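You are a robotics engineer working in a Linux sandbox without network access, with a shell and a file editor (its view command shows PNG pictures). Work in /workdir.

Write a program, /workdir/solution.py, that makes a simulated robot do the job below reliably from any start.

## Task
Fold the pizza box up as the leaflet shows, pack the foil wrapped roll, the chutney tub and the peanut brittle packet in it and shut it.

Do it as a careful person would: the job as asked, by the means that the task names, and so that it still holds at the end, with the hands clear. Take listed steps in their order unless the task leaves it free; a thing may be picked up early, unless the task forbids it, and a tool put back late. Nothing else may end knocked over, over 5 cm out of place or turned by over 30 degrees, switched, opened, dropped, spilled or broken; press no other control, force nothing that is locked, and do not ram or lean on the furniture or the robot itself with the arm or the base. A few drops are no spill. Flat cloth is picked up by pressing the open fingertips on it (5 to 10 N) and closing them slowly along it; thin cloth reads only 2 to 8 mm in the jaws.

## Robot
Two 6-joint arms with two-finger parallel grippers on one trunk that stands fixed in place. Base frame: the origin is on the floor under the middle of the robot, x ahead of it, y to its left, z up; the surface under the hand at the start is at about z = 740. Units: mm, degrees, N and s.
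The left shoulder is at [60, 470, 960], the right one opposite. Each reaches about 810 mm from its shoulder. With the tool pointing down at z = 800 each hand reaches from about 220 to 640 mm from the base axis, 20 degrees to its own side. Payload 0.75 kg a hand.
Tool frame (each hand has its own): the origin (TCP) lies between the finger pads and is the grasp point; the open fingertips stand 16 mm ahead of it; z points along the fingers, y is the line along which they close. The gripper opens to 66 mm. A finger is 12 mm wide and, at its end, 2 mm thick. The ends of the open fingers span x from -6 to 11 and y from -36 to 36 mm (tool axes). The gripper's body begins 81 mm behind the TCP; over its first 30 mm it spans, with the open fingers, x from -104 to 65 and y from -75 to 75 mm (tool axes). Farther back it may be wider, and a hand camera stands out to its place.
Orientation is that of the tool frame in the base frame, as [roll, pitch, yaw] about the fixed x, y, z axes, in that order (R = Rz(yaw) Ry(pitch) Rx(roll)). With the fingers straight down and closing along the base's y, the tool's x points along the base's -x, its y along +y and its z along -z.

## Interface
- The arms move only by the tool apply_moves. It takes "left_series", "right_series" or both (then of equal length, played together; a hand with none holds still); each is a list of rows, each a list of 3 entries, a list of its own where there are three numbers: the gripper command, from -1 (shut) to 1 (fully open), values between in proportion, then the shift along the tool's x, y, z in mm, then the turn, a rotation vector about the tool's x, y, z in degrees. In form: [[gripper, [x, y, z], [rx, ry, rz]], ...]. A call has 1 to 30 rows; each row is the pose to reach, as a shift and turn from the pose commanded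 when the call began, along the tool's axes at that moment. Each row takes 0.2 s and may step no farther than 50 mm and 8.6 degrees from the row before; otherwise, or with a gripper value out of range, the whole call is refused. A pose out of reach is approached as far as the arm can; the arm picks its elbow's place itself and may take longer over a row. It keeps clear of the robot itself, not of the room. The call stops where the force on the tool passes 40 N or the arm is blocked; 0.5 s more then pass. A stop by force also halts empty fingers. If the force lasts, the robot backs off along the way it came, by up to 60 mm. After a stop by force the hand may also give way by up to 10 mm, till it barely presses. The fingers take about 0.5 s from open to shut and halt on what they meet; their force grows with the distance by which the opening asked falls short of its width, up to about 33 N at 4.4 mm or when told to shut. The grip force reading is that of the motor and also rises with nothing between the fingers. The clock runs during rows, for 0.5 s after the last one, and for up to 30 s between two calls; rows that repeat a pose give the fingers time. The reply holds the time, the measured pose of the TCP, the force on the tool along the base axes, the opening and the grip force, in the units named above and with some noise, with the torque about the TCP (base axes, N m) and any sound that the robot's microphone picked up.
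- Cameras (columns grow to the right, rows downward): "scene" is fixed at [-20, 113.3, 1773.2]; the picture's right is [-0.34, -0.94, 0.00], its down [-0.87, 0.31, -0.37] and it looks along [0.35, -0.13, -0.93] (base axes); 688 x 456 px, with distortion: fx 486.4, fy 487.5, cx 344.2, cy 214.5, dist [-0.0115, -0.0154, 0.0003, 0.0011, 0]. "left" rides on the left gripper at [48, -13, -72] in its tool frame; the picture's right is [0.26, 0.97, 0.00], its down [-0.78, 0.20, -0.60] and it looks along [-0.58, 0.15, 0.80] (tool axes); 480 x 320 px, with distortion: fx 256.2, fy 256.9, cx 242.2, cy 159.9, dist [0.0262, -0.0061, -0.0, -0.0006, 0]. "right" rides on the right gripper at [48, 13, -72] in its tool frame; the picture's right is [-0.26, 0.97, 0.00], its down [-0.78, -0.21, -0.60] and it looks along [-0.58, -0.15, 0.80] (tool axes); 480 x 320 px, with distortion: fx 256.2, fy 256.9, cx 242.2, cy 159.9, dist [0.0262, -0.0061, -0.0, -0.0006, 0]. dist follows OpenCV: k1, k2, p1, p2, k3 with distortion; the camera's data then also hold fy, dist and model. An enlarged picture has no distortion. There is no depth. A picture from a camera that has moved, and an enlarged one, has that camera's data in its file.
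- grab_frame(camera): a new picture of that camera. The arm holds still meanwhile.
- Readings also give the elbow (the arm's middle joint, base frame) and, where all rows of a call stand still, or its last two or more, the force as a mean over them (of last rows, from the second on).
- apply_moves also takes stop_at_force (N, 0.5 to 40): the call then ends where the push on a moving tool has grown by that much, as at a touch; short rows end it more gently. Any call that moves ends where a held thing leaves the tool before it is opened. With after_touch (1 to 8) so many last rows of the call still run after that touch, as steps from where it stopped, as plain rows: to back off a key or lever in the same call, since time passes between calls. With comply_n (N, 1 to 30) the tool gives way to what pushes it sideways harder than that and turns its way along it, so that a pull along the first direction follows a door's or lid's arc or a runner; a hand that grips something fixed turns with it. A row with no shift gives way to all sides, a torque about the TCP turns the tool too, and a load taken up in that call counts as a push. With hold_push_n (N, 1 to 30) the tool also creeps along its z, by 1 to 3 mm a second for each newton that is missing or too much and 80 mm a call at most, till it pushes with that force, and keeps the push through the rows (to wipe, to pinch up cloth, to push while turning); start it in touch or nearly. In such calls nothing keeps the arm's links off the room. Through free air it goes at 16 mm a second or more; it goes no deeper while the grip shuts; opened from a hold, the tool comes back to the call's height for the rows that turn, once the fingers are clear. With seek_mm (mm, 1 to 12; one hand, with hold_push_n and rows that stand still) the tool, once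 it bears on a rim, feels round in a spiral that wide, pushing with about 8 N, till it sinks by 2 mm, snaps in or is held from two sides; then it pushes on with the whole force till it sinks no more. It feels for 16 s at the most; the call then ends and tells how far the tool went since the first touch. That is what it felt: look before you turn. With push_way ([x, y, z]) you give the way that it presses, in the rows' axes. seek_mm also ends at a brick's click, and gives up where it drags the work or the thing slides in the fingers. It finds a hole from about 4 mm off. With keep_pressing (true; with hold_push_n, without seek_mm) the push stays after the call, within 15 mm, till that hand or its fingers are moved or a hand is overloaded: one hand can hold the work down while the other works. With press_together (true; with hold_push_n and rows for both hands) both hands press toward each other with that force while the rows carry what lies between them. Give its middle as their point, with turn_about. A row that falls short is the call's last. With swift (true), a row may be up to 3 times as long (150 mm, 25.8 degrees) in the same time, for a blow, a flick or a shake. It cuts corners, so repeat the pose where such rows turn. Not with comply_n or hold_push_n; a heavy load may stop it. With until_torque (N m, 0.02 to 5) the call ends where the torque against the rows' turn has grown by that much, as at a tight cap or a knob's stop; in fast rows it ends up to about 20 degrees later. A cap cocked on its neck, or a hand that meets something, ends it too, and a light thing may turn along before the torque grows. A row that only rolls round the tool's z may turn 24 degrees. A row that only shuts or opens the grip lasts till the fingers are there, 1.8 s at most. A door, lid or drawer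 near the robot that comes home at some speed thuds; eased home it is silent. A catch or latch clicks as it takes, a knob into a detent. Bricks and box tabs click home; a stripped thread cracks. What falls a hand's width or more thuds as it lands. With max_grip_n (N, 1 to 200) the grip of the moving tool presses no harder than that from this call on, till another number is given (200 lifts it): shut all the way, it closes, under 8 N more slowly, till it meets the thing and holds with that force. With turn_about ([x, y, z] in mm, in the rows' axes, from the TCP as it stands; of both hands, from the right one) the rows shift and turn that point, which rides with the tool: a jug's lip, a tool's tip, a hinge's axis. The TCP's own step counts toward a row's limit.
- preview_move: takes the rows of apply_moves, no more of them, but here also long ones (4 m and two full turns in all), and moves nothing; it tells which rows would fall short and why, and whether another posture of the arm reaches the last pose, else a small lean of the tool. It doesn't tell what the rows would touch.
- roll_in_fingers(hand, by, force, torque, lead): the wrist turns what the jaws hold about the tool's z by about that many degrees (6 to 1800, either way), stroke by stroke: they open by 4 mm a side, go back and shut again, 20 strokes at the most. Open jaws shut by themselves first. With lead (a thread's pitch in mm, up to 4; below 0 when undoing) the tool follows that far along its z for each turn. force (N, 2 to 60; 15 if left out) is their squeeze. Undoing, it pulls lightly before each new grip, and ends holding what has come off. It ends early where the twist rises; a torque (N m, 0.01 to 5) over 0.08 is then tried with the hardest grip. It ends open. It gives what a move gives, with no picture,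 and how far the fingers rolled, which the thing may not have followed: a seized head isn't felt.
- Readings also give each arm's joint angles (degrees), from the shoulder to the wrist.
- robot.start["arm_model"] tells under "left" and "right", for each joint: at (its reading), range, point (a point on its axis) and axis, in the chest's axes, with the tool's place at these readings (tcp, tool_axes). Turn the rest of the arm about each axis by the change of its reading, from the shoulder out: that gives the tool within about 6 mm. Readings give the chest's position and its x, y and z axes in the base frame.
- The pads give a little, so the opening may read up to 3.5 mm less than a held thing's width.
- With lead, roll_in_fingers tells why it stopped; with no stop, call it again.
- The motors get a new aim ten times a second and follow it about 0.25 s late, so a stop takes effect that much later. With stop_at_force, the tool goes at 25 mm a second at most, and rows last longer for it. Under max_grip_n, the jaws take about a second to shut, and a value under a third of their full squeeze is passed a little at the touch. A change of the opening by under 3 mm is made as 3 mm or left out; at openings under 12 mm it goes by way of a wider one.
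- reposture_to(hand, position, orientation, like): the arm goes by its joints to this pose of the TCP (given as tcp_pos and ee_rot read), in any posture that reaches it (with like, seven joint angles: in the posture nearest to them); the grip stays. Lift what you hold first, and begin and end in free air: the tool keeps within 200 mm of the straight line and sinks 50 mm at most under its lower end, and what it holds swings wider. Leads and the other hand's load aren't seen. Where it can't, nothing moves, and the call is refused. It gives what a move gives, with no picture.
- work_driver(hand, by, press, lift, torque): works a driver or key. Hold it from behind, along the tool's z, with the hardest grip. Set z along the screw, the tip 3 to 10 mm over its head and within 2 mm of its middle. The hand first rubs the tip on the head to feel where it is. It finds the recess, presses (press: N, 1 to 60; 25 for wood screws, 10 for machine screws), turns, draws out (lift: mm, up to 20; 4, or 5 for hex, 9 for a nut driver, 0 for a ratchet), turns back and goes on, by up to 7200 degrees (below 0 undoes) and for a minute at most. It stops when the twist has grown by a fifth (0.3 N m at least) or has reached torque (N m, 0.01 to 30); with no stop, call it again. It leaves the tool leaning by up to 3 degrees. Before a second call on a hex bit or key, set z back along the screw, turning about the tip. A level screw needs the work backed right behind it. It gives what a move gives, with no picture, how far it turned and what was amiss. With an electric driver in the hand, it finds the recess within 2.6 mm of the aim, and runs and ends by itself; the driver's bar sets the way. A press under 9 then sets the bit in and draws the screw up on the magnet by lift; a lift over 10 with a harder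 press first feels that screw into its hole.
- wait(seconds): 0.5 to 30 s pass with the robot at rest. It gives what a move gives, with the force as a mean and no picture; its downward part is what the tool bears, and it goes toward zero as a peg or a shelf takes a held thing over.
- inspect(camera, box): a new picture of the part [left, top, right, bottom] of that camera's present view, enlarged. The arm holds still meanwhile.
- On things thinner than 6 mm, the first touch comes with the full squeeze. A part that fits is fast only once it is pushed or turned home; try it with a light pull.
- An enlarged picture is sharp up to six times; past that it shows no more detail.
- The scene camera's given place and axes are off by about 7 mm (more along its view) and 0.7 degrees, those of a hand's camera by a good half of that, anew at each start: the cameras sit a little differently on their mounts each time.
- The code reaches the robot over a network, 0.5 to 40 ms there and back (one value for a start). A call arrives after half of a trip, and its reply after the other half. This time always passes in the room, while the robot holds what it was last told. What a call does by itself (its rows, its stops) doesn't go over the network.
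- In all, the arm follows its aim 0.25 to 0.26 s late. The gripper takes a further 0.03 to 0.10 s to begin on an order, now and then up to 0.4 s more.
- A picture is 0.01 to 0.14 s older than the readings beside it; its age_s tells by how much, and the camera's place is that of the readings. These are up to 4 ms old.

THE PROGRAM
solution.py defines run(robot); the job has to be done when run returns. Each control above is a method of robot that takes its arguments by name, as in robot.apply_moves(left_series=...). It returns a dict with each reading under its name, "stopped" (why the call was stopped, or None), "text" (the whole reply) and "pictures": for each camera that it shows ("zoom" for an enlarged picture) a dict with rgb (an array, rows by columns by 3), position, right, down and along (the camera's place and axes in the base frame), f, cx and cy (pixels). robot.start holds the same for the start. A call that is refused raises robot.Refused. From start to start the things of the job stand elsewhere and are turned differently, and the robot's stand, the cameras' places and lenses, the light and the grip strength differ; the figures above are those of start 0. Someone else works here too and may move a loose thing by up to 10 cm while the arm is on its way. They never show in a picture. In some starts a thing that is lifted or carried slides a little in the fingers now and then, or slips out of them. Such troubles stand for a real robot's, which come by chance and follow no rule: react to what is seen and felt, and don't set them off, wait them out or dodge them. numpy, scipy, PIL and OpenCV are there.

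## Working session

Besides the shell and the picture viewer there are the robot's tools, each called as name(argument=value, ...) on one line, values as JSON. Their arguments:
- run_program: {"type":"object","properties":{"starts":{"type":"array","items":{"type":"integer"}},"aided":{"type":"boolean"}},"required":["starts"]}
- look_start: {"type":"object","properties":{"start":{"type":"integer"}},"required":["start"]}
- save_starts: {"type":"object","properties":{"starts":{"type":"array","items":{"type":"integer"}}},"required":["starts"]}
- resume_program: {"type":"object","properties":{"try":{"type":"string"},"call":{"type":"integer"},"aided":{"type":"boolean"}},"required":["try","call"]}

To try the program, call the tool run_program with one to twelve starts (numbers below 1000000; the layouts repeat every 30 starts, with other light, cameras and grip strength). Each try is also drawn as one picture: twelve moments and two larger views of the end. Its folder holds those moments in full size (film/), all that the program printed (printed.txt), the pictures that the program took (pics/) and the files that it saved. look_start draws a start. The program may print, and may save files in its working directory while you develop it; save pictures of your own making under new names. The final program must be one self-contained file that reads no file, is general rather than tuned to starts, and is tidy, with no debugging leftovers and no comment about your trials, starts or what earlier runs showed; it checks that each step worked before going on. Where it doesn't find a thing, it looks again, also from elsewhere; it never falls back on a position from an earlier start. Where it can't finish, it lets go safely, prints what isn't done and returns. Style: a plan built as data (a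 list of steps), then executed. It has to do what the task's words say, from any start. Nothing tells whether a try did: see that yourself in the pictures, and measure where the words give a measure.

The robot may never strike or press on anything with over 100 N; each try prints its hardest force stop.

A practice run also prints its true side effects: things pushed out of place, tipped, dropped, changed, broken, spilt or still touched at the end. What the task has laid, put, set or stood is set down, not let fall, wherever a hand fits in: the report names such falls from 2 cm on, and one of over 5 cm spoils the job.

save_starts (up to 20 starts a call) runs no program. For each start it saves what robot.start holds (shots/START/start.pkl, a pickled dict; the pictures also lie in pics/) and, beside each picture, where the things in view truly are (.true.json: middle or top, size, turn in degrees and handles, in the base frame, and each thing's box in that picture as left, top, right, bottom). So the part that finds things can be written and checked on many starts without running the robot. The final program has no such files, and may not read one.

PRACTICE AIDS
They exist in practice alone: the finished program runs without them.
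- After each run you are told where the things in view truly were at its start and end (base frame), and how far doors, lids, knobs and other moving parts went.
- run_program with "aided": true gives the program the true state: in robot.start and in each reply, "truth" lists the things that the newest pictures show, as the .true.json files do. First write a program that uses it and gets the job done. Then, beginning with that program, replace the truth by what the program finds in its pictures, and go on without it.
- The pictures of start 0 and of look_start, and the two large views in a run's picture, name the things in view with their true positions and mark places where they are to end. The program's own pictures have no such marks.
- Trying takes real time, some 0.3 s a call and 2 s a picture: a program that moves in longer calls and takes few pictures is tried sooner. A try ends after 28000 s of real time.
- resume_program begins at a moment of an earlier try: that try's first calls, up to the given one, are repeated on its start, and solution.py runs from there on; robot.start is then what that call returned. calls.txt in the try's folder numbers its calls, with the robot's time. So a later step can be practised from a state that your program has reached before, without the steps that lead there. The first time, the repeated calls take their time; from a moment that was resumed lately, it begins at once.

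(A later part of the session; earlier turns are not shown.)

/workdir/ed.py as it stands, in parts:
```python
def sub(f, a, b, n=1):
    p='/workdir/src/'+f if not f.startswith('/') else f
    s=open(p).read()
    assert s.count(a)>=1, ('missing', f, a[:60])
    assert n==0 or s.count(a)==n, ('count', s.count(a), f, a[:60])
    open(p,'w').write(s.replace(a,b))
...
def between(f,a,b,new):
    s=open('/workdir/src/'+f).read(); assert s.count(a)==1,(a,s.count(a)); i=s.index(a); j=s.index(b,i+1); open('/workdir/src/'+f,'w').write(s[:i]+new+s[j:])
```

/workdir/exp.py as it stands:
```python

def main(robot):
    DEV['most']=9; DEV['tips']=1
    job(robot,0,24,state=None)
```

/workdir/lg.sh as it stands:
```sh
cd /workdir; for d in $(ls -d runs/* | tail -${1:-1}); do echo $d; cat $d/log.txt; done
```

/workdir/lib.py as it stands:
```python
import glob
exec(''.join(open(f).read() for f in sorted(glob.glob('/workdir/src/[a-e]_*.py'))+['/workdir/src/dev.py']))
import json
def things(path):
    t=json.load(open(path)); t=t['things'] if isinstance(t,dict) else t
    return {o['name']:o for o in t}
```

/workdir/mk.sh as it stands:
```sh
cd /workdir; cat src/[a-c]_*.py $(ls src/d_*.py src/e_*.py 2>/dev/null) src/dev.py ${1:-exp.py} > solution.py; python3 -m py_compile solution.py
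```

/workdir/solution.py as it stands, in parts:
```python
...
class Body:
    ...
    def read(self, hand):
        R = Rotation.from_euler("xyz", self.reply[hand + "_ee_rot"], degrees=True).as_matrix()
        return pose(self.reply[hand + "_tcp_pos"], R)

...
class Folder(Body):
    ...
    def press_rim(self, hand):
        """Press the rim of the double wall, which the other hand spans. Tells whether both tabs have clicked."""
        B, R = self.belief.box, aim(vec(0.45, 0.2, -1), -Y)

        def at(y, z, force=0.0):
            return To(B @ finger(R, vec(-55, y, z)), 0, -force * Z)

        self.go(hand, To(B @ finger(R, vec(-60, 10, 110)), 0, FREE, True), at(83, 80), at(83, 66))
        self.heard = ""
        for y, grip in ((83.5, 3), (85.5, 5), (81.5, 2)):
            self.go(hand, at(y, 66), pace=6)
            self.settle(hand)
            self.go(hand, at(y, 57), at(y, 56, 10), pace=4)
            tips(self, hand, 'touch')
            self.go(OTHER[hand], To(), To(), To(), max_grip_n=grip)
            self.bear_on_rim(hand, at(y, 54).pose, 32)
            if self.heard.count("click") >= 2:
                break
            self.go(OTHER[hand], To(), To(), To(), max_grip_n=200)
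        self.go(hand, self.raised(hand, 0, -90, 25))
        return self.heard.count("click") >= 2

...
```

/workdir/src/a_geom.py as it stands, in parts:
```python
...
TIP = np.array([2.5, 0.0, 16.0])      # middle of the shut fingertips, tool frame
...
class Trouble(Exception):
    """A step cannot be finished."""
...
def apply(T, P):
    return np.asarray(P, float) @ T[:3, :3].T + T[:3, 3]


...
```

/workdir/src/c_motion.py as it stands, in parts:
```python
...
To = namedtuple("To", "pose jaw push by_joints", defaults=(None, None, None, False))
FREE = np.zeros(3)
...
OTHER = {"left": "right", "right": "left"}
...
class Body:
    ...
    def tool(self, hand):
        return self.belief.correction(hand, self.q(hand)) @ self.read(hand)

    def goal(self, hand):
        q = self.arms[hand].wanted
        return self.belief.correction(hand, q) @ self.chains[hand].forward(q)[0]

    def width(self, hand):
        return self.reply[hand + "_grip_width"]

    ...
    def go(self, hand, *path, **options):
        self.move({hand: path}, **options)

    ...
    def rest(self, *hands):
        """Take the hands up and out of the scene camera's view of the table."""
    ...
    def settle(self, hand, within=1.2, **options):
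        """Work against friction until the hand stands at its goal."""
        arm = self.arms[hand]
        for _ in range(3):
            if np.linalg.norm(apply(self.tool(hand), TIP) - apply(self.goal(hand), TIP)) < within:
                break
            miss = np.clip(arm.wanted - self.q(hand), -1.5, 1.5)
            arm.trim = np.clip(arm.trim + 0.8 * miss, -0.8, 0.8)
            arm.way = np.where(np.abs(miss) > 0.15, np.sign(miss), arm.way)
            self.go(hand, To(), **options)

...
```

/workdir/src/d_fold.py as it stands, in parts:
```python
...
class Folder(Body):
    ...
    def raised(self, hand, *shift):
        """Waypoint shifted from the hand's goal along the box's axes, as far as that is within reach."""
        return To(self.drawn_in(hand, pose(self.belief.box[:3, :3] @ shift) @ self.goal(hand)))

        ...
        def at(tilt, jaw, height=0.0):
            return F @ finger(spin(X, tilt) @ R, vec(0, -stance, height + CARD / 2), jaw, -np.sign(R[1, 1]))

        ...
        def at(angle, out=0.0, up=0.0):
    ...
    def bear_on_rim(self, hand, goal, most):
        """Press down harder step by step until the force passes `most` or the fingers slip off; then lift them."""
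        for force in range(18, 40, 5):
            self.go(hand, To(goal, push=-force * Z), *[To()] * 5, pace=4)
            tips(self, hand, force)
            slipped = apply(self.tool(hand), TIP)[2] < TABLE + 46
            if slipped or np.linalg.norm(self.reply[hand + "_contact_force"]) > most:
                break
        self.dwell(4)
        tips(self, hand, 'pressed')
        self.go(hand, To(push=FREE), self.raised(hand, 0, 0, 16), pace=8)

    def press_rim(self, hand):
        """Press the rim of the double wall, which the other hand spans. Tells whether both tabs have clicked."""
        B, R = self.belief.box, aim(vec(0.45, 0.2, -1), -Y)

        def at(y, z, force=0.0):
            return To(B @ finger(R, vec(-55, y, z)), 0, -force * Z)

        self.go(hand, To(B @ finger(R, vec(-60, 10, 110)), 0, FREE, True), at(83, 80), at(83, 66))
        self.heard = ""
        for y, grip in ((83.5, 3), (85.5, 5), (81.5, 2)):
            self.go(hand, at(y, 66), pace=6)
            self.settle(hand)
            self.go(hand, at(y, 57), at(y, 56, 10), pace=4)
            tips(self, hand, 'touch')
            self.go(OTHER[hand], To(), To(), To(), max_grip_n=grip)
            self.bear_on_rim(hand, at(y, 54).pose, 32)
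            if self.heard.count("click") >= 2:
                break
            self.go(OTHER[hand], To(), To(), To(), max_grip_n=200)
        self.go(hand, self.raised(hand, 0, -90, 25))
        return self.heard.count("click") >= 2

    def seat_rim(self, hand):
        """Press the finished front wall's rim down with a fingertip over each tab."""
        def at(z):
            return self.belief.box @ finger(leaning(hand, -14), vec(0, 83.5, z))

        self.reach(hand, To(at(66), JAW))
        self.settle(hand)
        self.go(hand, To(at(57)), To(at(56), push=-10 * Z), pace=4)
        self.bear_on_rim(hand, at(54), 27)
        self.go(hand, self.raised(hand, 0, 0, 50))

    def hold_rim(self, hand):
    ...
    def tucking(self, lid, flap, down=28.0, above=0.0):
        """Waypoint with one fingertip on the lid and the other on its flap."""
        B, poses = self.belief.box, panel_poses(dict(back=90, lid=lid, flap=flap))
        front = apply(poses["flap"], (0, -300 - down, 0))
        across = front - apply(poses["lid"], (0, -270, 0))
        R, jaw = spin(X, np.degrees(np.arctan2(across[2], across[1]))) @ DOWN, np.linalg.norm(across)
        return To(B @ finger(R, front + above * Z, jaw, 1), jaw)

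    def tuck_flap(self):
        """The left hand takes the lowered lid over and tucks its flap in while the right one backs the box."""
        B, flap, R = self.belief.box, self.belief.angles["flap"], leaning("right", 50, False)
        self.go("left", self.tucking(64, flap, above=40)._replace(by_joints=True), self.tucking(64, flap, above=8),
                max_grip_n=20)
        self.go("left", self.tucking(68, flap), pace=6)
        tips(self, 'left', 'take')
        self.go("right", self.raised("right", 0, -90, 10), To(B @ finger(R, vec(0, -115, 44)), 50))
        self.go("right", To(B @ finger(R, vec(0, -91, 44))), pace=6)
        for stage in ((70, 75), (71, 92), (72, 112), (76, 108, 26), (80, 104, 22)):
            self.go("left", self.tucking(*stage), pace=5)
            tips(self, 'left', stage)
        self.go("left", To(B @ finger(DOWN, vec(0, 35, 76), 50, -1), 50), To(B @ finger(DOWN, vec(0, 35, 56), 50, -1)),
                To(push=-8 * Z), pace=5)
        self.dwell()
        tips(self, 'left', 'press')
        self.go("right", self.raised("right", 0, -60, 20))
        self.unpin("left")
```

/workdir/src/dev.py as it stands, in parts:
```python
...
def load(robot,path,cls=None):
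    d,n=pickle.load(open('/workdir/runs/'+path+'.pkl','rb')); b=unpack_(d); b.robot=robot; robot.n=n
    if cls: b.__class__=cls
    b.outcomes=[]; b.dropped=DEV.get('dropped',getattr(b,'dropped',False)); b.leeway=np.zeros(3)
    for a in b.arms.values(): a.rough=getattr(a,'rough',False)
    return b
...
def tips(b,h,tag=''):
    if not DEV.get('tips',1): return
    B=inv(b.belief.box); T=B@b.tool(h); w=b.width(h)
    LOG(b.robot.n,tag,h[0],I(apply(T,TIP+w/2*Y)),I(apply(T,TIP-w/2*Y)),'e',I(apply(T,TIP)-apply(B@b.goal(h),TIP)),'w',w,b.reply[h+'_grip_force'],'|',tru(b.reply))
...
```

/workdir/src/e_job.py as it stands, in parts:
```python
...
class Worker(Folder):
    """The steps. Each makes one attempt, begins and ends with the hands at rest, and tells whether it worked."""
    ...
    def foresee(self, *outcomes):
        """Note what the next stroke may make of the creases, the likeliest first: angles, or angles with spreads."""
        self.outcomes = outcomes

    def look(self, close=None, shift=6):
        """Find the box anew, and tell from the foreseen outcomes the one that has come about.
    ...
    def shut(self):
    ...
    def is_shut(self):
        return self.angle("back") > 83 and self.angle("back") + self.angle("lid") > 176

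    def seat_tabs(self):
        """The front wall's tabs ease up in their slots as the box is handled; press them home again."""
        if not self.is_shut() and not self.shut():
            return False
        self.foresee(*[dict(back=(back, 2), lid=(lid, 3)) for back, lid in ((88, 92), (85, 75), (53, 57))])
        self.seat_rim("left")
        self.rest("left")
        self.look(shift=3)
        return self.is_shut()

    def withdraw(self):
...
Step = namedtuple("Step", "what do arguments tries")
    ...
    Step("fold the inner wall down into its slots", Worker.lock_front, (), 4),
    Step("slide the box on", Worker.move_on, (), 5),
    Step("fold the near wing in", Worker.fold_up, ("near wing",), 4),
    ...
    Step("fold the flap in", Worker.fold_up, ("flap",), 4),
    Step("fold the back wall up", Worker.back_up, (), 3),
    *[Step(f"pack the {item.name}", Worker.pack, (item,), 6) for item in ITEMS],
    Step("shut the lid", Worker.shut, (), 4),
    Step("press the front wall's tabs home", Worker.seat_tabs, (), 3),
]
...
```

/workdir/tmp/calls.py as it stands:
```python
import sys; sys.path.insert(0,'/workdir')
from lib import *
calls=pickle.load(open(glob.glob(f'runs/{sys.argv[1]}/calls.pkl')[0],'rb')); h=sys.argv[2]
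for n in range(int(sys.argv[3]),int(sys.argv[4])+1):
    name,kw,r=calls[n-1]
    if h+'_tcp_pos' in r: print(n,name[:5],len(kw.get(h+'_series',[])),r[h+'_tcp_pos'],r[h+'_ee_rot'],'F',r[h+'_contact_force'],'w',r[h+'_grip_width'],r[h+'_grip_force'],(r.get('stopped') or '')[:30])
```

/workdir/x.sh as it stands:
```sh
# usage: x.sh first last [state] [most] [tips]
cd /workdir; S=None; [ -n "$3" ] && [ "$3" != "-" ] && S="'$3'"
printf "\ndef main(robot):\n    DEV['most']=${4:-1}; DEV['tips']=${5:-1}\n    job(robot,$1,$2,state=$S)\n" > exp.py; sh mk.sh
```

```bash
cd /workdir && cat mont.py; ls runs/086_start17/film runs/086_start17/pics | tail -32; python3 - <<'E'
import pickle,numpy as np
for run,ns in (('086_start17',(731,736,739,740,741,742,743,744,745)),('086_start16',(781,786,787,788,790))):
  C=pickle.load(open(f'runs/{run}/calls.pkl','rb'))
  for n in ns:
    r=C[n-1][2]; t=r.get('truth'); t=t['things'] if isinstance(t,dict) else t or []
    T={o['name'].replace('pizza box ',''):o for o in t}
    print(n,np.round(r['left_contact_force']),np.round(r['right_contact_force']),{k:round(v['now']) for k,v in T.items() if 'now' in v and any(w in k for w in('wing','side','lid','back'))})
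E
```

```text
import sys,glob,cv2,numpy as np
# usage: mont.py run cols width idx...
run=glob.glob(f'/workdir/runs/{sys.argv[1]}*')[0]; cols=int(sys.argv[2]); W=int(sys.argv[3])
fs=sorted(glob.glob(run+'/pics/*.png'))
sel=sys.argv[4:]
if sel and sel[0] in('zoom','left','right','scene'):
    fs=[f for f in fs if f.endswith(sel[0]+'.png')]
    if len(sel)>1: fs=fs[slice(*[int(x) if x else None for x in sel[1].split(':')])]
elif sel: fs=[f for i in sel for f in fs if int(f.split('/')[-1].split('_')[0])==int(i)]
H=W*2//3; ims=[]
for f in fs:
    im=cv2.imread(f); k=min(W/im.shape[1],H/im.shape[0]); im=cv2.resize(im,None,fx=k,fy=k,interpolation=cv2.INTER_AREA if k<1 else cv2.INTER_CUBIC)
    o=np.zeros((H,W,3),np.uint8); o[:im.shape[0],:im.shape[1]]=im[:H,:W]
    o=(255*(o/255)**0.75).astype(np.uint8)
    cv2.putText(o,f.split('/')[-1][:-4],(3,14),0,0.45,(0,255,255),1); ims.append(o)
while len(ims)%cols: ims.append(np.zeros((H,W,3),np.uint8))
cv2.imwrite('/workdir/tmp/a.png',np.vstack([np.hstack(ims[i:i+cols]) for i in range(0,len(ims),cols)]))
print(len(fs))
762_scene.json
762_scene.png
763_scene.json
763_scene.png
767_left.json
767_left.png
779_zoom.json
779_zoom.png
780_scene.json
780_scene.png
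786_zoom.json
786_zoom.png
794_zoom.json
794_zoom.png
809_zoom.json
809_zoom.png
817_zoom.json
817_zoom.png
827_zoom.json
827_zoom.png
837_zoom.json
837_zoom.png
842_zoom.json
842_zoom.png
851_zoom.json
851_zoom.png
859_zoom.json
859_zoom.png
867_zoom.json
867_zoom.png
876_zoom.json
876_zoom.png
731 [ 1. -3. 13.] [-3. -2.  5.] {'lid': 61, 'lid flap': 57, 'left lid wing': 91, 'right lid wing': 90, 'back wall': 90, 'left back ear': 90}
736 [  9. -10.  -1.] [-2. -1.  4.] {'lid flap': 57, 'lid': 66, 'left lid wing': 91, 'right lid wing': 90, 'back wall': 90, 'left back ear': 90, 'right back ear': 90}
739 [ 9. -9. -4.] [-6. -6.  4.] {'lid flap': 66, 'back wall': 90, 'right back ear': 90, 'left back ear': 90, 'lid': 69, 'left lid wing': 91}
740 [ 8. -7. -4.] [-6. -6.  3.] {'lid flap': 82, 'back wall': 90, 'left back ear': 90, 'right back ear': 90, 'lid': 71, 'left lid wing': 91}
741 [-1.  2.  5.] [-6. -6.  4.] {'lid flap': 96, 'back wall': 89, 'left back ear': 90, 'right back ear': 90, 'lid': 73, 'left lid wing': 91}
742 [1. 2. 9.] [-4. -7.  3.] {'lid flap': 94, 'back wall': 89, 'left back ear': 90, 'right back ear': 90, 'lid': 76, 'left lid wing': 91}
743 [-11.  12.  14.] [-2. -6.  3.] {'lid flap': 91, 'back wall': 86, 'left back ear': 89, 'right back ear': 89, 'lid': 79, 'left lid wing': 91}
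744 [-4.  5.  1.] [-1. -2.  0.] {'lid flap': 89, 'back wall': 86, 'left back ear': 89, 'right back ear': 89, 'lid': 79, 'left lid wing': 91}
745 [-4.  3.  0.] [ 8.  7. -8.] {'lid flap': 89, 'lid': 79, 'back wall': 86, 'left lid wing': 91, 'right lid wing': 90, 'left back ear': 89}
781 [  9. -10.  -2.] [-2. -2.  4.] {'lid flap': 59, 'lid': 67, 'right lid wing': 88, 'left lid wing': 90, 'back wall': 90, 'right back ear': 90, 'left back ear': 90}
786 [1. 2. 6.] [-3. -6.  3.] {'lid flap': 102, 'back wall': 89, 'left back ear': 90, 'right back ear': 90, 'lid': 73, 'left lid wing': 90}
787 [1. 1. 5.] [-3. -6.  4.] {'lid flap': 98, 'back wall': 90, 'left back ear': 90, 'right back ear': 90, 'lid': 76, 'left lid wing': 90}
788 [-8.  8.  4.] [-2. -5.  4.] {'lid flap': 96, 'back wall': 90, 'left back ear': 90, 'right back ear': 90, 'lid': 80, 'left lid wing': 90}
790 [-1.  3.  2.] [-3. -2.  2.] {'back wall': 89, 'lid flap': 89, 'left back ear': 90, 'right back ear': 90, 'lid': 91, 'left lid wing': 90}
```

```bash
cd /workdir && python3 tmp/calls.py 086_start17 right 757 763; sed -n 755,766p runs/086_start17/calls.txt | cut -c1-200; ls runs/086_start17/film; python3 mont.py 086_start17 3 560 $(ls runs/086_start17/pics/*.png | tail -14 | head -6 | xargs -n1 basename | cut -d_ -f1)
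```

```text
758 repos 0 [266.7, -564.6, 1001.6] [-178.4, -1.4, 176.2] F [1.3, -0.6, -3.2] w 64.3 0.1 
759 apply 22 [370.0, -123.7, 1003.5] [-174.6, -58.8, 84.0] F [-8.6, -4.4, -0.1] w 49.3 0.0 
760 apply 1 [370.1, -123.6, 1003.4] [-174.6, -58.8, 84.0] F [-8.1, -4.2, 0.2] w 49.3 0.1 
761 apply 8 [366.7, -107.9, 930.2] [-174.6, -59.0, 84.5] F [2.5, 0.7, 4.1] w 49.3 0.0 
762 apply 21 [377.2, 19.5, 897.0] [-171.4, -63.7, 79.8] F [1.3, -0.6, -0.3] w 49.7 1.3 stopped in row 20 (right hand)
763 apply 23 [270.4, -563.7, 1006.0] [-177.9, -0.6, 176.3] F [7.5, -2.7, 1.6] w 64.4 0.1 
755 1641.2 s apply_moves
756 1643.1 s apply_moves
757 1643.1 s inspect
758 1644.0 s reposture_to
759 1649.5 s apply_moves
760 1650.2 s apply_moves
761 1652.4 s apply_moves
762 1656.9 s apply_moves
763 1662.1 s apply_moves
764 1664.2 s apply_moves
765 1669.4 s apply_moves
766 1669.4 s inspect
00_0s.png
01_71s.png
02_126s.png
03_193s.png
04_393s.png
05_607s.png
06_847s.png
07_1040s.png
08_1431s.png
09_1510s.png
10_1567s.png
11_1768s.png
6
```

```bash
cd /workdir && for s in 10 8; do sed -n '/^== 22.1/,/^== 23.1/p' runs/086_start$s/log.txt | cut -c1-150; done; sed -n '/^== 2.1/,/^== 3.1/p' runs/086_start9/log.txt | cut -c1-150; python3 tmp/calls.py 086_start8 left 650 656;  python3 tmp/calls.py 086_start9 left 33 38; python3 tmp/calls.py 086_start10 left 766 772
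```

```text
== 22.1 pack the peanut brittle packet (call 762, 1620s)
767 spot p 326,208 d-3,0,0 true 320,212,749
771 took l -48,168,5 -48,168,5 e 1,1,-1 w 0.0 5.0 | 
TROUBLE 771 the fingers missed the peanut brittle packet
775 look 93 372,42,-0 e5,-3,-0
== 22.2 pack the peanut brittle packet (call 775, 1649s)
780 spot p 419,217 d-2,0,0 true 413,221,749
787 took l 44,157,4 43,197,4 e -1,1,-2 w 39.6 5.2 | 
790 down l -16,23,8 -55,23,8 e -1,-1,0 w 39.6 5.4 | 
795 look 92 372,41,-0 e5,-4,-0
== 23.1 shut the lid (call 796, 1683s)
== 22.1 pack the peanut brittle packet (call 647, 1432s)
652 spot p 298,211 d-2,0,-0 true 296,213,749
655 took l -79,167,3 -79,167,3 e -1,1,-3 w 0.0 16.0 | 
TROUBLE 655 the fingers missed the peanut brittle packet
659 look 98 375,46,0 e0,-2,-1
== 22.2 pack the peanut brittle packet (call 659, 1460s)
664 spot p 350,189 d-2,0,-0 true 350,191,749
667 took l -26,125,3 -27,165,3 e -1,2,-3 w 39.8 7.1 | 
669 down l -16,25,6 -55,25,6 e -1,1,-2 w 39.8 7.1 | 375,47,741 1 t0 
674 look 94 374,46,0 e0,-2,-1
== 23.1 shut the lid (call 675, 1489s)
== 2.1 put the foil wrapped roll out of the way (call 26, 45s)
31 spot f 502,10 d3,2,1 true 505,9,752
37 took l 258,126,9 258,126,9 e 3,1,1 w 0.0 0.0 | 277,-153,741 9 t0 
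TROUBLE 37 the fingers missed the foil wrapped roll
41 look 100 276,-151,9 e-1,2,-0
== 2.2 put the foil wrapped roll out of the way (call 41, 76s)
46 spot f 505,68 d3,2,0 true 508,69,752
53 took l 258,170,5 272,202,5 e 1,2,-2 w 34.7 6.1 | 
56 down l 285,302,6 291,336,6 e -1,0,0 w 34.7 6.4 | 
== 3.1 put the chutney tub out of the way (call 62, 112s)
650 apply 6 [331.1, 215.5, 901.4] [178.7, 2.9, 6.0] F [-7.4, 6.7, 0.6] w 65.1 0.2 
651 apply 2 [332.1, 214.7, 866.6] [178.7, 2.8, 5.5] F [1.2, -1.9, 4.3] w 65.1 0.2 
653 apply 4 [293.0, 216.9, 788.5] [179.5, 2.6, 6.8] F [1.8, -1.6, 4.6] w 62.4 0.1 
654 apply 4 [293.6, 217.0, 762.6] [179.5, 2.2, 6.9] F [2.5, -1.3, 5.0] w 62.4 0.0 
655 apply 3 [292.8, 218.0, 761.4] [179.7, 2.2, 7.0] F [1.6, -1.2, 2.4] w 0.0 16.0 
656 apply 8 [290.7, 217.6, 831.7] [179.2, 2.6, 6.6] F [0.0, 1.8, -8.3] w 12.1 0.0 
33 apply 1 [483.6, 11.8, 783.9] [178.9, -29.9, -13.2] F [9.3, -11.7, -6.6] w 57.1 0.0 
34 apply 1 [483.5, 11.9, 784.2] [178.9, -29.9, -13.3] F [12.0, -16.3, -6.7] w 57.1 0.0 
35 apply 1 [483.7, 12.9, 785.9] [178.5, -30.0, -12.8] F [12.5, -17.2, -7.1] w 57.1 0.0 
36 apply 4 [497.5, 10.6, 764.1] [178.3, -30.2, -12.8] F [-9.5, 11.2, 5.6] w 56.8 0.1 
37 apply 3 [500.1, 11.0, 764.1] [177.9, -30.2, -12.0] F [-6.0, 8.6, 3.1] w 0.0 0.0 
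38 apply 7 [463.6, 19.1, 822.6] [178.4, -30.1, -12.4] F [10.3, -13.5, -6.0] w 12.0 0.0 
766 apply 2 [355.2, 217.9, 867.7] [178.5, 2.9, 4.0] F [1.4, -1.9, 4.9] w 66.0 0.0 
768 apply 4 [313.5, 219.0, 790.2] [179.1, 2.3, 5.4] F [-0.2, -0.3, 3.0] w 62.9 0.1 
769 apply 1 [315.3, 218.0, 790.2] [179.4, 2.6, 5.4] F [-6.1, 6.4, 2.0] w 62.9 0.1 
770 apply 4 [317.6, 218.9, 765.6] [179.2, 2.3, 5.2] F [-0.9, 0.9, 3.1] w 62.9 0.0 
771 apply 3 [317.3, 219.4, 764.9] [179.3, 2.4, 5.3] F [0.5, -0.5, 2.1] w 0.0 5.0 
772 apply 7 [316.5, 219.3, 834.3] [179.1, 2.8, 5.1] F [-0.3, -0.1, -7.0] w 12.1 0.1 
```

```bash
cd /workdir && cat ed.py && python3 - <<'E'
from ed import *
sub(D,'''    def press_rim(self, hand):''','''    def ease_grip(self, hand, force):
        """Keep the jaws on what they hold, but with no more than this force."""
        self.go(hand, To(), To(), To(), max_grip_n=force)
        if self.reply[hand + "_grip_force"] > force + 6:
            self.go(hand, To(jaw=self.width(hand) + 5), To(), To())
            self.go(hand, To(jaw=0), To(), To())
        tips(self, hand, 'eased')

    def press_rim(self, hand):''')
sub(D,'''            self.go(OTHER[hand], To(), To(), To(), max_grip_n=grip)
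''','''            self.ease_grip(OTHER[hand], grip)
''')
sub(D,'''        for stage in ((70, 75), (71, 92), (72, 112), (76, 108, 26), (80, 104, 22)):
            self.go("left", self.tucking(*stage), pace=5)
            tips(self, 'left', stage)
''','''        self.go("left", self.tucking(70, 75), self.tucking(71, 92), pace=5)
        for flap in (120, 132, 142):
            for stage in ((72, flap), (76, flap - 3, 26), (80, flap - 10, 22)):
                self.go("left", self.tucking(*stage), pace=5)
                tips(self, 'left', stage)
            if self.miss("left")[2] < 5:
                break
        else:
            raise Trouble("the flap catches on the front wall")
''')
sub(C,'''    def width(self, hand):''','''    def miss(self, hand):
        """How far the fingertips stand from where they are to be."""
        return apply(self.tool(hand), TIP) - apply(self.goal(hand), TIP)

    def width(self, hand):''')
sub(C,'''np.linalg.norm(apply(self.tool(hand), TIP) - apply(self.goal(hand), TIP)) < within''','''np.linalg.norm(self.miss(hand)) < within''')
sub(E,'''        """The front wall's tabs ease up in their slots as the box is handled; press them home again."""
        if not self.is_shut() and not self.shut():
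            return False
        self.foresee(*[dict(back=(back, 2), lid=(lid, 3)) for back, lid in ((88, 92), (85, 75), (53, 57))])
        self.seat_rim("left")
        self.rest("left")
        self.look(shift=3)
        return self.is_shut()
''','''        """The front wall's tabs ease up in their slots as the box is handled; press them home."""
        seated = self.seat_rim("left")
        self.rest("left")
        self.look(shift=3)
        return seated

    def finish(self):
        if not self.is_shut() and not self.shut():
            return False
        self.foresee(*[dict(back=(back, 2), lid=(lid, 3)) for back, lid in ((88, 92), (85, 75), (53, 57))])
        return self.seat_tabs() and self.is_shut()
''')
sub(E,'''    Step("slide the box on",''','''    Step("press its tabs home", Worker.seat_tabs, (), 3),
    Step("slide the box on",''')
sub(E,'''    Step("fold the back wall up",''','''    Step("press the tabs home again", Worker.seat_tabs, (), 3),
    Step("fold the back wall up",''')
sub(E,'''Step("press the front wall's tabs home", Worker.seat_tabs, (), 3)''','''Step("press the shut box's tabs home", Worker.finish, (), 3)''')
sub(D,'''        """Press down harder step by step until the force passes `most` or the fingers slip off; then lift them."""''',
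'''        """Press down harder step by step until the force passes `most`, then lift the fingers.
        Tells whether they have stayed on the rim."""''')
sub(D,'''        tips(self, hand, 'pressed')
        self.go(hand, To(push=FREE), self.raised(hand, 0, 0, 16), pace=8)
''','''        tips(self, hand, 'pressed')
        self.go(hand, To(push=FREE), self.raised(hand, 0, 0, 16), pace=8)
        return not slipped
''')
sub(D,'''        self.bear_on_rim(hand, at(54), 27)
        self.go(hand, self.raised(hand, 0, 0, 50))
''','''        seated = self.bear_on_rim(hand, at(54), 27)
        self.go(hand, self.raised(hand, 0, 0, 50))
        return seated
''')
E
sh x.sh 14 16 086_start1/s14 2 1
```

```text
def sub(f, a, b, n=1):
    p='/workdir/src/'+f if not f.startswith('/') else f
    s=open(p).read()
    assert s.count(a)>=1, ('missing', f, a[:60])
    assert n==0 or s.count(a)==n, ('count', s.count(a), f, a[:60])
    open(p,'w').write(s.replace(a,b))
A,B,C,D,E='a_geom.py','b_vision.py','c_motion.py','d_fold.py','e_job.py'
def between(f,a,b,new):
    s=open('/workdir/src/'+f).read(); assert s.count(a)==1,(a,s.count(a)); i=s.index(a); j=s.index(b,i+1); open('/workdir/src/'+f,'w').write(s[:i]+new+s[j:])
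```

resume_program(try="086_start1", call=414, aided=true)

```text
start 1: the program ran to its end; ended at 1035 s after 68 calls; force stops 0; side effects: none; picture: runs/087_start1/film.png
truly, at the start (base frame, mm): pizza box middle [364.0, -181.0, 741.0], turned 177.0 degrees; foil wrapped roll middle [472.0, 162.0, 752.0], turned -88.0 degrees; pizza box inside top [364.0, -183.0, 743.0], turned 177.0 degrees; chutney tub middle [500.0, 32.0, 752.0], turned -2.0 degrees; peanut brittle packet middle [233.0, 72.0, 749.0], turned -178.0 degrees; pizza box right side middle [257.0, -176.0, 741.0], turned to -0.0 degrees (shut 90.0, open 0.0); pizza box front wall middle [369.0, -69.0, 741.0], turned to -0.0 degrees (shut 90.0, open 0.0); pizza box right front ear middle [262.0, -64.0, 741.0], turned to -0.0 degrees (shut 90.0, open 0.0); pizza box wall top middle [371.0, -40.0, 741.0], turned to -0.0 degrees (shut 90.0, open 0.0); pizza box inner wall middle [372.0, -12.0, 741.0], turned to -0.0 degrees (shut 90.0, open 0.0); pizza box left side middle [471.0, -187.0, 741.0], turned to -0.0 degrees (shut 90.0, open 0.0); pizza box back wall middle [358.0, -294.0, 741.0], turned to -0.0 degrees (shut 90.0, open 0.0); pizza box left front ear middle [476.0, -74.0, 741.0], turned to -0.0 degrees (shut 90.0, open 0.0); pizza box right back ear middle [252.0, -288.0, 741.0], turned to 0.0 degrees (shut 90.0, open 0.0); pizza box left back ear middle [465.0, -298.0, 741.0], turned to 0.0 degrees (shut 90.0, open 0.0); pizza box lid middle [353.0, -401.0, 741.0], turned to 0.0 degrees (shut 90.0, open 0.0)
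truly, at the end (base frame, mm): pizza box middle [370.0, 59.0, 742.0], turned 180.0 degrees; foil wrapped roll middle [472.0, 206.0, 752.0], turned 180.0 degrees; pizza box inside top [370.0, 58.0, 743.0], turned 180.0 degrees; chutney tub middle [364.0, 210.0, 752.0], turned -92.0 degrees; peanut brittle packet middle [274.0, 208.0, 749.0], turned -180.0 degrees; pizza box lid flap middle [370.0, -262.0, 742.0], turned to 0.0 degrees (shut 90.0, open 0.0); pizza box wall top middle [370.0, 143.0, 793.0], turned to 86.4 degrees (shut 90.0, open 0.0); pizza box front wall middle [370.0, 146.0, 767.0], turned to 89.4 degrees (shut 90.0, open 0.0); pizza box inner wall middle [370.0, 139.0, 768.0], turned to 92.8 degrees (shut 90.0, open 0.0)
truly, parts that move: pizza box right side turns from 90 (shut) to 0 (open) degrees: -0 at the start, -0 to 141.2 on the way, 89.2 at the end; pizza box front wall turns from 90 (shut) to 0 (open) degrees: -0 at the start, -0.2 to 90.6 on the way, 89.4 at the end; pizza box right front ear turns from 90 (shut) to 0 (open) degrees: -0 at the start, -13.8 to 143.6 on the way, 89.6 at the end; pizza box wall top turns from 90 (shut) to 0 (open) degrees: -0 at the start, -0.6 to 90.2 on the way, 86.4 at the end; pizza box inner wall turns from 90 (shut) to 0 (open) degrees: -0 at the start, -0 to 141.6 on the way, 92.8 at the end; pizza box left side turns from 90 (shut) to 0 (open) degrees: -0 at the start, -0 to 140.9 on the way, 89.2 at the end; pizza box back wall turns from 90 (shut) to 0 (open) degrees: -0 at the start, -1.2 to 0.2 on the way, -0 at the end; pizza box left front ear turns from 90 (shut) to 0 (open) degrees: -0 at the start, -13.1 to 145.6 on the way, 89.6 at the end
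```

```bash
cd /workdir && sh lg.sh | cut -c1-150
```

```text
runs/087_start1
== 14.1 fold the inner wall down into its slots (call 414, 0s)
415 look 97 368,-71,-2 e3,4,0 ns=82 fs=81 front=51 top=3 inner=83 nfe=85 ffe=90 nbe=85 fbe=85
419 hold r 22,-63,41 -24,-63,42 e -1,-3,-4 w 45.4 0.1 | 365,-75,741 -2 t0 ns=90 fs=88 front=48 nfe=87 ffe=85 nbe=82 fbe=82 
423 up l 27,90,39 27,55,73 e 2,2,0 w 48.4 1.0 | 365,-75,742 -2 t0 front=86 inner=83 nfe=90 ffe=89 
424 (3, 85, 36, 0) l 27,91,36 27,53,62 e 2,3,0 w 45.6 0.9 | 365,-75,741 -2 t0 inner=88 
425 (5, 102, 33, 1) l 26,90,31 26,52,48 e 1,2,-2 w 41.6 0.4 | front=85 top=3 inner=107 
426 (8, 120, 29, 3) l 26,89,29 26,58,38 e 1,2,0 w 31.7 0.9 | front=87 inner=124 
427 (12, 138, 24, 5) l 27,88,28 27,66,32 e 2,0,4 w 21.8 1.2 | front=90 top=8 inner=138 
428 (25, 140, 20, 6) l 26,86,25 26,68,30 e 1,-3,6 w 18.5 13.9 | top=15 nbe=80 
430 shut l 25,87,24 25,79,24 e 0,-1,6 w 8.0 24.8 | fs=90 top=58 inner=122 fbe=80 
439 touch r -56,85,56 -56,85,56 e -1,1,0 w 0.0 0.0 | 365,-75,742 -2 t1 
440 eased l 25,87,24 25,78,24 e 0,-1,6 w 9.1 3.9 | inner=120 
441 18 r -56,85,56 -56,85,56 e -1,1,2 w 0.0 0.0 | 365,-75,742 -2 t0 top=60 
442 23 r -56,85,56 -56,85,56 e -1,1,2 w 0.0 0.1 | top=62 inner=118 
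443 28 r -56,84,55 -56,84,55 e -1,1,1 w 0.0 0.0 | ns=88 top=74 inner=106 
TEXT 444 ['heard: click, click']
444 33 r -56,84,54 -56,84,54 e -1,0,0 w 0.0 0.0 | top=80 inner=100 
445 38 r -56,84,54 -56,84,54 e -1,0,0 w 0.0 0.1 | top=83 inner=98 
446 pressed r -56,84,53 -56,84,53 e -1,0,-1 w 0.0 0.1 | top=90 inner=90 
455 look 98/98 71/65 71/64 367,-72,-2 e2,3,-0 ns=90 fs=90 front=90 top=90 inner=90 nfe=90
== 15.1 press its tabs home (call 455, 988s)
462 18 l 30,83,53 -34,83,53 e -2,0,-1 w 64.0 0.0 | 365,-75,741 -2 t0 
463 23 l 30,83,53 -34,83,52 e -2,0,-1 w 64.0 0.0 | 
464 28 l 30,84,53 -34,84,52 e -2,0,-1 w 64.0 0.0 | 365,-75,742 -2 t0 
465 pressed l 30,84,53 -34,84,52 e -2,0,-1 w 64.0 0.1 | 
469 look 99 368,-71,-2 e3,4,-0
== 16.1 slide the box on (call 469, 1017s)
482 look 99 373,63,-0 e3,4,-0 front=91/89 top=90/86 inner=90/93 ffe=90/90
DONE call 482
END sim 1035.1 real 73 cpu 3
```

```bash
cd /workdir && grep "== 14.1" runs/086_start10/log.txt; sh x.sh 14 14 086_start10/s14 2 1
```

```text
== 14.1 fold the inner wall down into its slots (call 390, 857s)
```

resume_program(try="086_start10", call=390, aided=true)

```text
start 10: the program ran to its end; ended at 941 s after 41 calls; force stops 0; side effects: none; picture: runs/088_start10/film.png
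truly, at the start (base frame, mm): pizza box middle [451.0, -312.0, 741.0], turned 175.0 degrees; foil wrapped roll middle [543.0, 10.0, 752.0], turned -71.0 degrees; pizza box inside top [451.0, -314.0, 743.0], turned 175.0 degrees; chutney tub middle [329.0, -65.0, 752.0], turned 83.0 degrees; peanut brittle packet middle [321.0, 198.0, 749.0], turned -89.0 degrees; pizza box back wall middle [442.0, -424.0, 741.0], turned to -0.0 degrees (shut 90.0, open 0.0); pizza box right side middle [344.0, -303.0, 741.0], turned to -0.0 degrees (shut 90.0, open 0.0); pizza box left side middle [558.0, -321.0, 741.0], turned to -0.0 degrees (shut 90.0, open 0.0); pizza box right back ear middle [335.0, -415.0, 741.0], turned to 0.0 degrees (shut 90.0, open 0.0); pizza box left back ear middle [548.0, -433.0, 741.0], turned to 0.0 degrees (shut 90.0, open 0.0); pizza box front wall middle [460.0, -201.0, 741.0], turned to -0.0 degrees (shut 90.0, open 0.0); pizza box inner wall middle [465.0, -143.0, 741.0], turned to -0.0 degrees (shut 90.0, open 0.0); pizza box lid middle [433.0, -531.0, 741.0], turned to 0.0 degrees (shut 90.0, open 0.0); pizza box wall top middle [463.0, -172.0, 741.0], turned to -0.0 degrees (shut 90.0, open 0.0); pizza box right front ear middle [354.0, -191.0, 741.0], turned to -0.0 degrees (shut 90.0, open 0.0); pizza box left front ear middle [567.0, -209.0, 741.0], turned to -0.0 degrees (shut 90.0, open 0.0)
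truly, at the end (base frame, mm): pizza box middle [364.0, -66.0, 742.0], turned 179.0 degrees; foil wrapped roll middle [539.0, 245.0, 752.0], turned -135.0 degrees; pizza box inside top [364.0, -67.0, 743.0], turned 179.0 degrees; chutney tub middle [410.0, 215.0, 752.0], turned 23.0 degrees; peanut brittle packet middle [320.0, 212.0, 749.0], turned -179.0 degrees; pizza box lid flap middle [356.0, -387.0, 742.0], turned to 0.0 degrees (shut 90.0, open 0.0); pizza box right lid wing middle [262.0, -286.0, 742.0], turned to 0.0 degrees (shut 90.0, open 0.0); pizza box lid middle [359.0, -285.0, 741.0], turned to 0.1 degrees (shut 90.0, open 0.0); pizza box left lid wing middle [455.0, -290.0, 742.0], turned to 0.0 degrees (shut 90.0, open 0.0)
truly, parts that move: pizza box back wall turns from 90 (shut) to 0 (open) degrees: -0 at the start, -1.1 to 0.2 on the way, -0.2 at the end; pizza box right side turns from 90 (shut) to 0 (open) degrees: -0 at the start, -0 to 142.8 on the way, 91.3 at the end; pizza box left side turns from 90 (shut) to 0 (open) degrees: -0 at the start, -0 to 142.3 on the way, 88.9 at the end; pizza box right back ear turns from 90 (shut) to 0 (open) degrees: 0 at the start, -18.3 to 147.6 on the way, 84.5 at the end; pizza box left back ear turns from 90 (shut) to 0 (open) degrees: 0 at the start, -16.5 to 145.5 on the way, 83 at the end; pizza box front wall turns from 90 (shut) to 0 (open) degrees: -0 at the start, -0.2 to 90.6 on the way, 89.5 at the end; pizza box inner wall turns from 90 (shut) to 0 (open) degrees: -0 at the start, -0 to 141.2 on the way, 97.9 at the end; pizza box lid turns from 90 (shut) to 0 (open) degrees: 0 at the start, -0.3 to 0.1 on the way, 0.1 at the end
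```

```bash
cd /workdir && sh lg.sh | cut -c1-150 | tail -n +9
```

```text
404 (12, 138, 24, 5) l 25,86,25 25,64,29 e 0,-2,1 w 23.1 0.8 | front=90 top=7 inner=139 
405 (25, 140, 20, 6) l 25,85,25 25,68,29 e 0,-4,5 w 17.6 15.3 | top=17 inner=137 
407 shut l 24,86,24 24,78,24 e -1,-2,6 w 8.1 27.0 | top=56 inner=123 
416 touch r -56,82,56 -56,82,56 e -1,-1,0 w 0.0 9.2 | 364,-66,742 -1 t1 top=59 inner=121 
417 eased l 25,87,24 24,78,24 e 0,-1,6 w 9.0 3.7 | 
418 18 r -56,82,56 -56,82,56 e -1,-1,2 w 0.0 8.7 | 
419 23 r -56,82,56 -56,82,56 e -1,-1,2 w 0.0 8.5 | 364,-66,743 -1 t1 top=63 inner=117 
420 28 r -56,82,55 -56,82,55 e -1,-1,1 w 0.0 8.5 | 364,-66,742 -1 t1 top=68 inner=111 
421 33 r -56,82,55 -56,82,55 e -1,-1,1 w 0.0 8.6 | top=70 inner=110 
TEXT 422 ['heard: click, click']
422 pressed r -56,82,54 -56,82,54 e -1,-2,0 w 0.0 8.4 | 364,-66,742 -1 t0 top=83 inner=98 
431 look 94/83 60/57 59/31 367,-68,-2 e3,-2,-1 ns=90 fs=90 front=90 top=90 inner=90 nfe=90
DONE call 431
END sim 941.3 real 57 cpu 2
```

```bash
cd /workdir && sh x.sh 14 15 086_start10/s14 2 1 && python3 - <<'E'
s=open('/workdir/solution.py').read()
a='''        self.go(hand, To(), To(), To(), max_grip_n=force)
        if self.reply[hand + "_grip_force"] > force + 6:
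            self.go(hand, To(jaw=self.width(hand) + 5), To(), To())
'''
assert a in s
s=s.replace(a,'''        if True:
            self.go(hand, To(jaw=self.width(hand) + 5), To(), To(), max_grip_n=force)
            tips(self, hand, 'opened')
''')
open('/workdir/solution.py','w').write(s)
E
```

```text
(no output)
```

resume_program(try="086_start10", call=390, aided=true)

```text
start 10: the program ran to its end; ended at 1112 s after 130 calls; force stops 0; side effects: none; picture: runs/089_start10/film.png
truly, at the start (base frame, mm): pizza box middle [451.0, -312.0, 741.0], turned 175.0 degrees; foil wrapped roll middle [543.0, 10.0, 752.0], turned -71.0 degrees; pizza box inside top [451.0, -314.0, 743.0], turned 175.0 degrees; chutney tub middle [329.0, -65.0, 752.0], turned 83.0 degrees; peanut brittle packet middle [321.0, 198.0, 749.0], turned -89.0 degrees; pizza box back wall middle [442.0, -424.0, 741.0], turned to -0.0 degrees (shut 90.0, open 0.0); pizza box right side middle [344.0, -303.0, 741.0], turned to -0.0 degrees (shut 90.0, open 0.0); pizza box left side middle [558.0, -321.0, 741.0], turned to -0.0 degrees (shut 90.0, open 0.0); pizza box right back ear middle [335.0, -415.0, 741.0], turned to 0.0 degrees (shut 90.0, open 0.0); pizza box left back ear middle [548.0, -433.0, 741.0], turned to 0.0 degrees (shut 90.0, open 0.0); pizza box front wall middle [460.0, -201.0, 741.0], turned to -0.0 degrees (shut 90.0, open 0.0); pizza box inner wall middle [465.0, -143.0, 741.0], turned to -0.0 degrees (shut 90.0, open 0.0); pizza box lid middle [433.0, -531.0, 741.0], turned to 0.0 degrees (shut 90.0, open 0.0); pizza box wall top middle [463.0, -172.0, 741.0], turned to -0.0 degrees (shut 90.0, open 0.0); pizza box right front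 ear middle [354.0, -191.0, 741.0], turned to -0.0 degrees (shut 90.0, open 0.0); pizza box left front ear middle [567.0, -209.0, 741.0], turned to -0.0 degrees (shut 90.0, open 0.0)
truly, at the end (base frame, mm): pizza box middle [364.0, -67.0, 741.0], turned 179.0 degrees; foil wrapped roll middle [539.0, 245.0, 752.0], turned -135.0 degrees; pizza box inside top [364.0, -69.0, 743.0], turned 179.0 degrees; chutney tub middle [410.0, 215.0, 752.0], turned 23.0 degrees; peanut brittle packet middle [320.0, 212.0, 749.0], turned -179.0 degrees; pizza box lid flap middle [361.0, -389.0, 742.0], turned to 0.2 degrees (shut 90.0, open 0.0); pizza box right lid wing middle [265.0, -289.0, 742.0], turned to 0.1 degrees (shut 90.0, open 0.0); pizza box lid middle [362.0, -286.0, 741.0], turned to -0.0 degrees (shut 90.0, open 0.0); pizza box left lid wing middle [459.0, -291.0, 742.0], turned to 0.0 degrees (shut 90.0, open 0.0)
truly, parts that move: pizza box back wall turns from 90 (shut) to 0 (open) degrees: -0 at the start, -1.6 to 0.8 on the way, -0 at the end; pizza box right side turns from 90 (shut) to 0 (open) degrees: -0 at the start, -0 to 92 on the way, 89.5 at the end; pizza box left side turns from 90 (shut) to 0 (open) degrees: -0 at the start, -0 to 90.2 on the way, 89.5 at the end; pizza box right back ear turns from 90 (shut) to 0 (open) degrees: 0 at the start, 0 to 88 on the way, 80.2 at the end; pizza box left back ear turns from 90 (shut) to 0 (open) degrees: 0 at the start, 0 to 87.9 on the way, 78.3 at the end; pizza box front wall turns from 90 (shut) to 0 (open) degrees: -0 at the start, -0 to 90.6 on the way, 89.4 at the end; pizza box inner wall turns from 90 (shut) to 0 (open) degrees: -0 at the start, -0 to 139.5 on the way, 88.1 at the end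; pizza box lid turns from 90 (shut) to 0 (open) degrees: 0 at the start, -0.6 to 0.1 on the way, -0 at the end
```

```bash
cd /workdir && sh lg.sh | cut -c1-150 | tail -n +11
```

```text
407 shut l 26,86,27 26,78,27 e 1,-2,9 w 8.4 33.1 | inner=124 fbe=81 
415 touch r -55,84,57 -55,84,57 e 0,0,1 w 0.0 26.0 | 364,-67,743 -1 t1 inner=121 
416 opened l 26,88,26 26,75,26 e 1,-2,8 w 13.2 0.9 | 365,-65,742 0 t0 ns=90 inner=115 
417 eased l 26,87,24 26,79,24 e 1,0,6 w 8.1 18.5 | 365,-66,742 0 t0 inner=121 
418 18 r -55,84,56 -55,84,56 e 0,0,2 w 0.0 25.9 | 365,-66,742 0 t1 
419 23 r -55,84,56 -55,84,56 e 0,0,2 w 0.0 25.7 | inner=119 
420 28 r -55,84,56 -55,84,56 e 0,1,2 w 0.0 25.4 | 
421 33 r -55,84,56 -55,84,56 e 0,0,2 w 0.0 25.5 | 365,-66,742 0 t0 
422 38 r -55,84,56 -55,84,56 e 0,0,2 w 0.0 25.8 | 
423 pressed r -55,84,56 -55,84,56 e 0,1,2 w 0.0 25.8 | 365,-66,742 0 t1 inner=117 
430 touch r -55,84,57 -55,84,57 e 0,-1,1 w 0.0 25.8 | 365,-66,742 0 t0 
431 opened l 26,90,24 26,76,24 e 1,-1,6 w 13.4 0.4 | ns=88 inner=115 
432 eased l 26,87,24 26,79,24 e 1,0,6 w 8.4 15.9 | 365,-65,742 0 t0 inner=119 
433 18 r -54,85,56 -54,85,56 e 1,0,2 w 0.0 26.0 | 
434 23 r -54,85,56 -54,85,56 e 1,0,2 w 0.0 25.5 | 
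435 28 r -54,85,56 -54,85,56 e 1,0,2 w 0.0 26.0 | 
436 33 r -54,85,56 -54,85,56 e 1,0,2 w 0.0 25.3 | 
437 38 r -54,85,56 -54,85,56 e 1,0,2 w 0.0 26.0 | 
438 pressed r -54,85,56 -54,85,56 e 1,0,2 w 0.0 26.0 | inner=116 
445 touch r -56,82,56 -56,82,56 e -1,0,0 w 0.0 26.3 | 
446 opened l 26,89,23 26,76,23 e 1,-1,5 w 13.4 0.6 | inner=112 
447 eased l 26,88,23 26,78,23 e 1,-1,5 w 9.9 2.7 | 365,-65,742 -1 t0 inner=116 
448 18 r -56,83,56 -56,83,56 e -1,1,2 w 0.0 25.6 | 
449 23 r -56,82,56 -56,82,56 e -1,1,2 w 0.0 25.7 | inner=113 
450 28 r -56,83,55 -56,83,55 e -1,1,1 w 0.0 25.8 | 
451 33 r -56,82,55 -56,82,55 e -1,1,1 w 0.0 25.6 | 
452 38 r -56,83,55 -56,83,55 e -1,1,1 w 0.0 25.5 | 365,-65,742 -1 t1 
453 pressed r -56,82,55 -56,82,55 e -1,0,1 w 0.0 25.8 | 365,-65,742 -1 t0 inner=110 
463 look 71/65 75/53 72/45 366,-70,-1 e2,-2,-0 ns=89 fs=89 front=90 top=90 inner=90 nfe=90
== 14.2 fold the inner wall down into its slots (call 463, 996s)
464 look 71 366,-70,-1 e2,-2,-0
470 hold r 21,-63,41 -24,-63,41 e -1,-3,-4 w 44.9 0.1 | 364,-68,742 -1 t0 ns=92 fs=87 front=51 inner=79 ffe=85 nbe=80 fbe=80 
474 up l 26,90,38 26,56,71 e 1,3,-2 w 48.0 0.3 | front=84 top=37 ffe=89 
475 (3, 85, 36, 0) l 26,90,36 26,52,61 e 1,2,0 w 45.1 0.0 | 364,-68,741 -1 t0 
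476 (5, 102, 33, 1) l 27,92,31 27,53,49 e 2,3,-1 w 42.5 1.0 | front=82 
477 (8, 120, 29, 3) l 26,90,28 27,58,37 e 2,2,-1 w 33.2 0.9 | front=84 top=43 inner=88 
478 (12, 138, 24, 5) l 24,87,25 24,66,29 e -1,0,1 w 21.6 1.1 | front=89 top=49 inner=106 
479 (25, 140, 20, 6) l 23,86,18 23,71,22 e -2,-2,-2 w 15.6 1.0 | 364,-69,741 -1 t0 top=52 inner=116 
481 shut l 21,86,20 21,78,20 e -4,-1,2 w 8.1 24.5 | 363,-68,743 0 t1 top=59 inner=120 
488 touch r -56,85,57 -56,85,57 e -1,2,1 w 0.0 26.0 | 364,-67,742 -1 t1 
489 opened l 22,90,19 22,77,19 e -3,0,1 w 13.2 0.9 | 364,-67,741 0 t0 ns=88 inner=116 
490 eased l 22,89,19 22,78,19 e -3,0,1 w 11.0 1.8 | 365,-67,742 0 t0 
491 18 r -55,86,56 -55,86,56 e 0,2,2 w 0.0 25.4 | 364,-67,742 -1 t1 top=62 
492 23 r -55,86,56 -55,86,56 e 0,2,2 w 0.0 25.3 | 364,-67,742 -1 t0 top=67 inner=113 
493 28 r -55,84,55 -55,84,55 e 0,1,1 w 0.0 25.2 | fs=89 top=76 inner=105 
TEXT 494 ['heard: click, click']
494 33 r -55,85,54 -55,85,54 e 0,1,0 w 0.0 25.8 | top=80 inner=100 
495 38 r -56,84,54 -56,84,54 e -1,1,0 w 0.0 25.6 | 
496 pressed r -56,84,53 -56,84,53 e -1,0,-1 w 0.0 25.4 | top=89 inner=92 
505 look 91/92 75/86 75/84 368,-70,-1 e4,-3,-0
== 15.1 press its tabs home (call 505, 1082s)
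512 18 l 32,85,53 -32,85,53 e 0,2,-1 w 64.2 0.6 | 364,-67,741 -1 t0 
513 23 l 32,84,53 -32,85,53 e 0,1,-1 w 64.2 0.6 | 
514 28 l 32,84,52 -32,85,53 e 0,1,-1 w 64.2 0.1 | 
515 33 l 32,84,52 -32,85,52 e 0,1,-2 w 64.2 0.0 | 
516 pressed l 32,84,52 -32,84,52 e 0,1,-2 w 64.2 0.3 | ns=90 top=92 inner=88 
520 look 91 368,-70,-1 e4,-3,-0
DONE call 520
END sim 1112.0 real 156 cpu 4
```

```bash
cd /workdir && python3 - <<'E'
from ed import *
between(D,'    def ease_grip(self, hand, force):','    def press_rim(self, hand):','''    def ease_grip(self, hand):
        """Keep the jaws snug on what they hold, but without squeezing it."""
        snug = jaw = self.width(hand) + 0.7
        self.go(hand, To(), To(), To(), max_grip_n=3)
        for _ in range(4):
            tips(self, hand, f'eased {jaw:.1f}')
            force, loose = self.reply[hand + "_grip_force"], self.width(hand) - snug
            if force < 9 and loose < 0.8:
                break
            if self.arms[hand].jaw > 0:
                jaw += (force - 4) / 12 if force >= 9 else -loose
            self.go(hand, To(jaw=jaw), To(), To(), To())

''')
sub(D,"for y, grip in ((83.5, 3), (85.5, 5), (81.5, 2)):","for y in (83.5, 85.5, 81.5):")
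sub(D,"self.ease_grip(OTHER[hand], grip)","self.ease_grip(OTHER[hand])")
sub(D,"self.go(OTHER[hand], To(), To(), To(), max_grip_n=200)","self.go(OTHER[hand], To(jaw=0), To(), To(), max_grip_n=200)")
E
sh x.sh 14 14 086_start10/s14 1 1 && python3 - <<'E'
s=open('/workdir/solution.py').read()
a='''        self.go(hand, To(), To(), To(), max_grip_n=3)
'''
assert a in s
open('/workdir/solution.py','w').write(s.replace(a,''))
E
```

```text
(no output)
```

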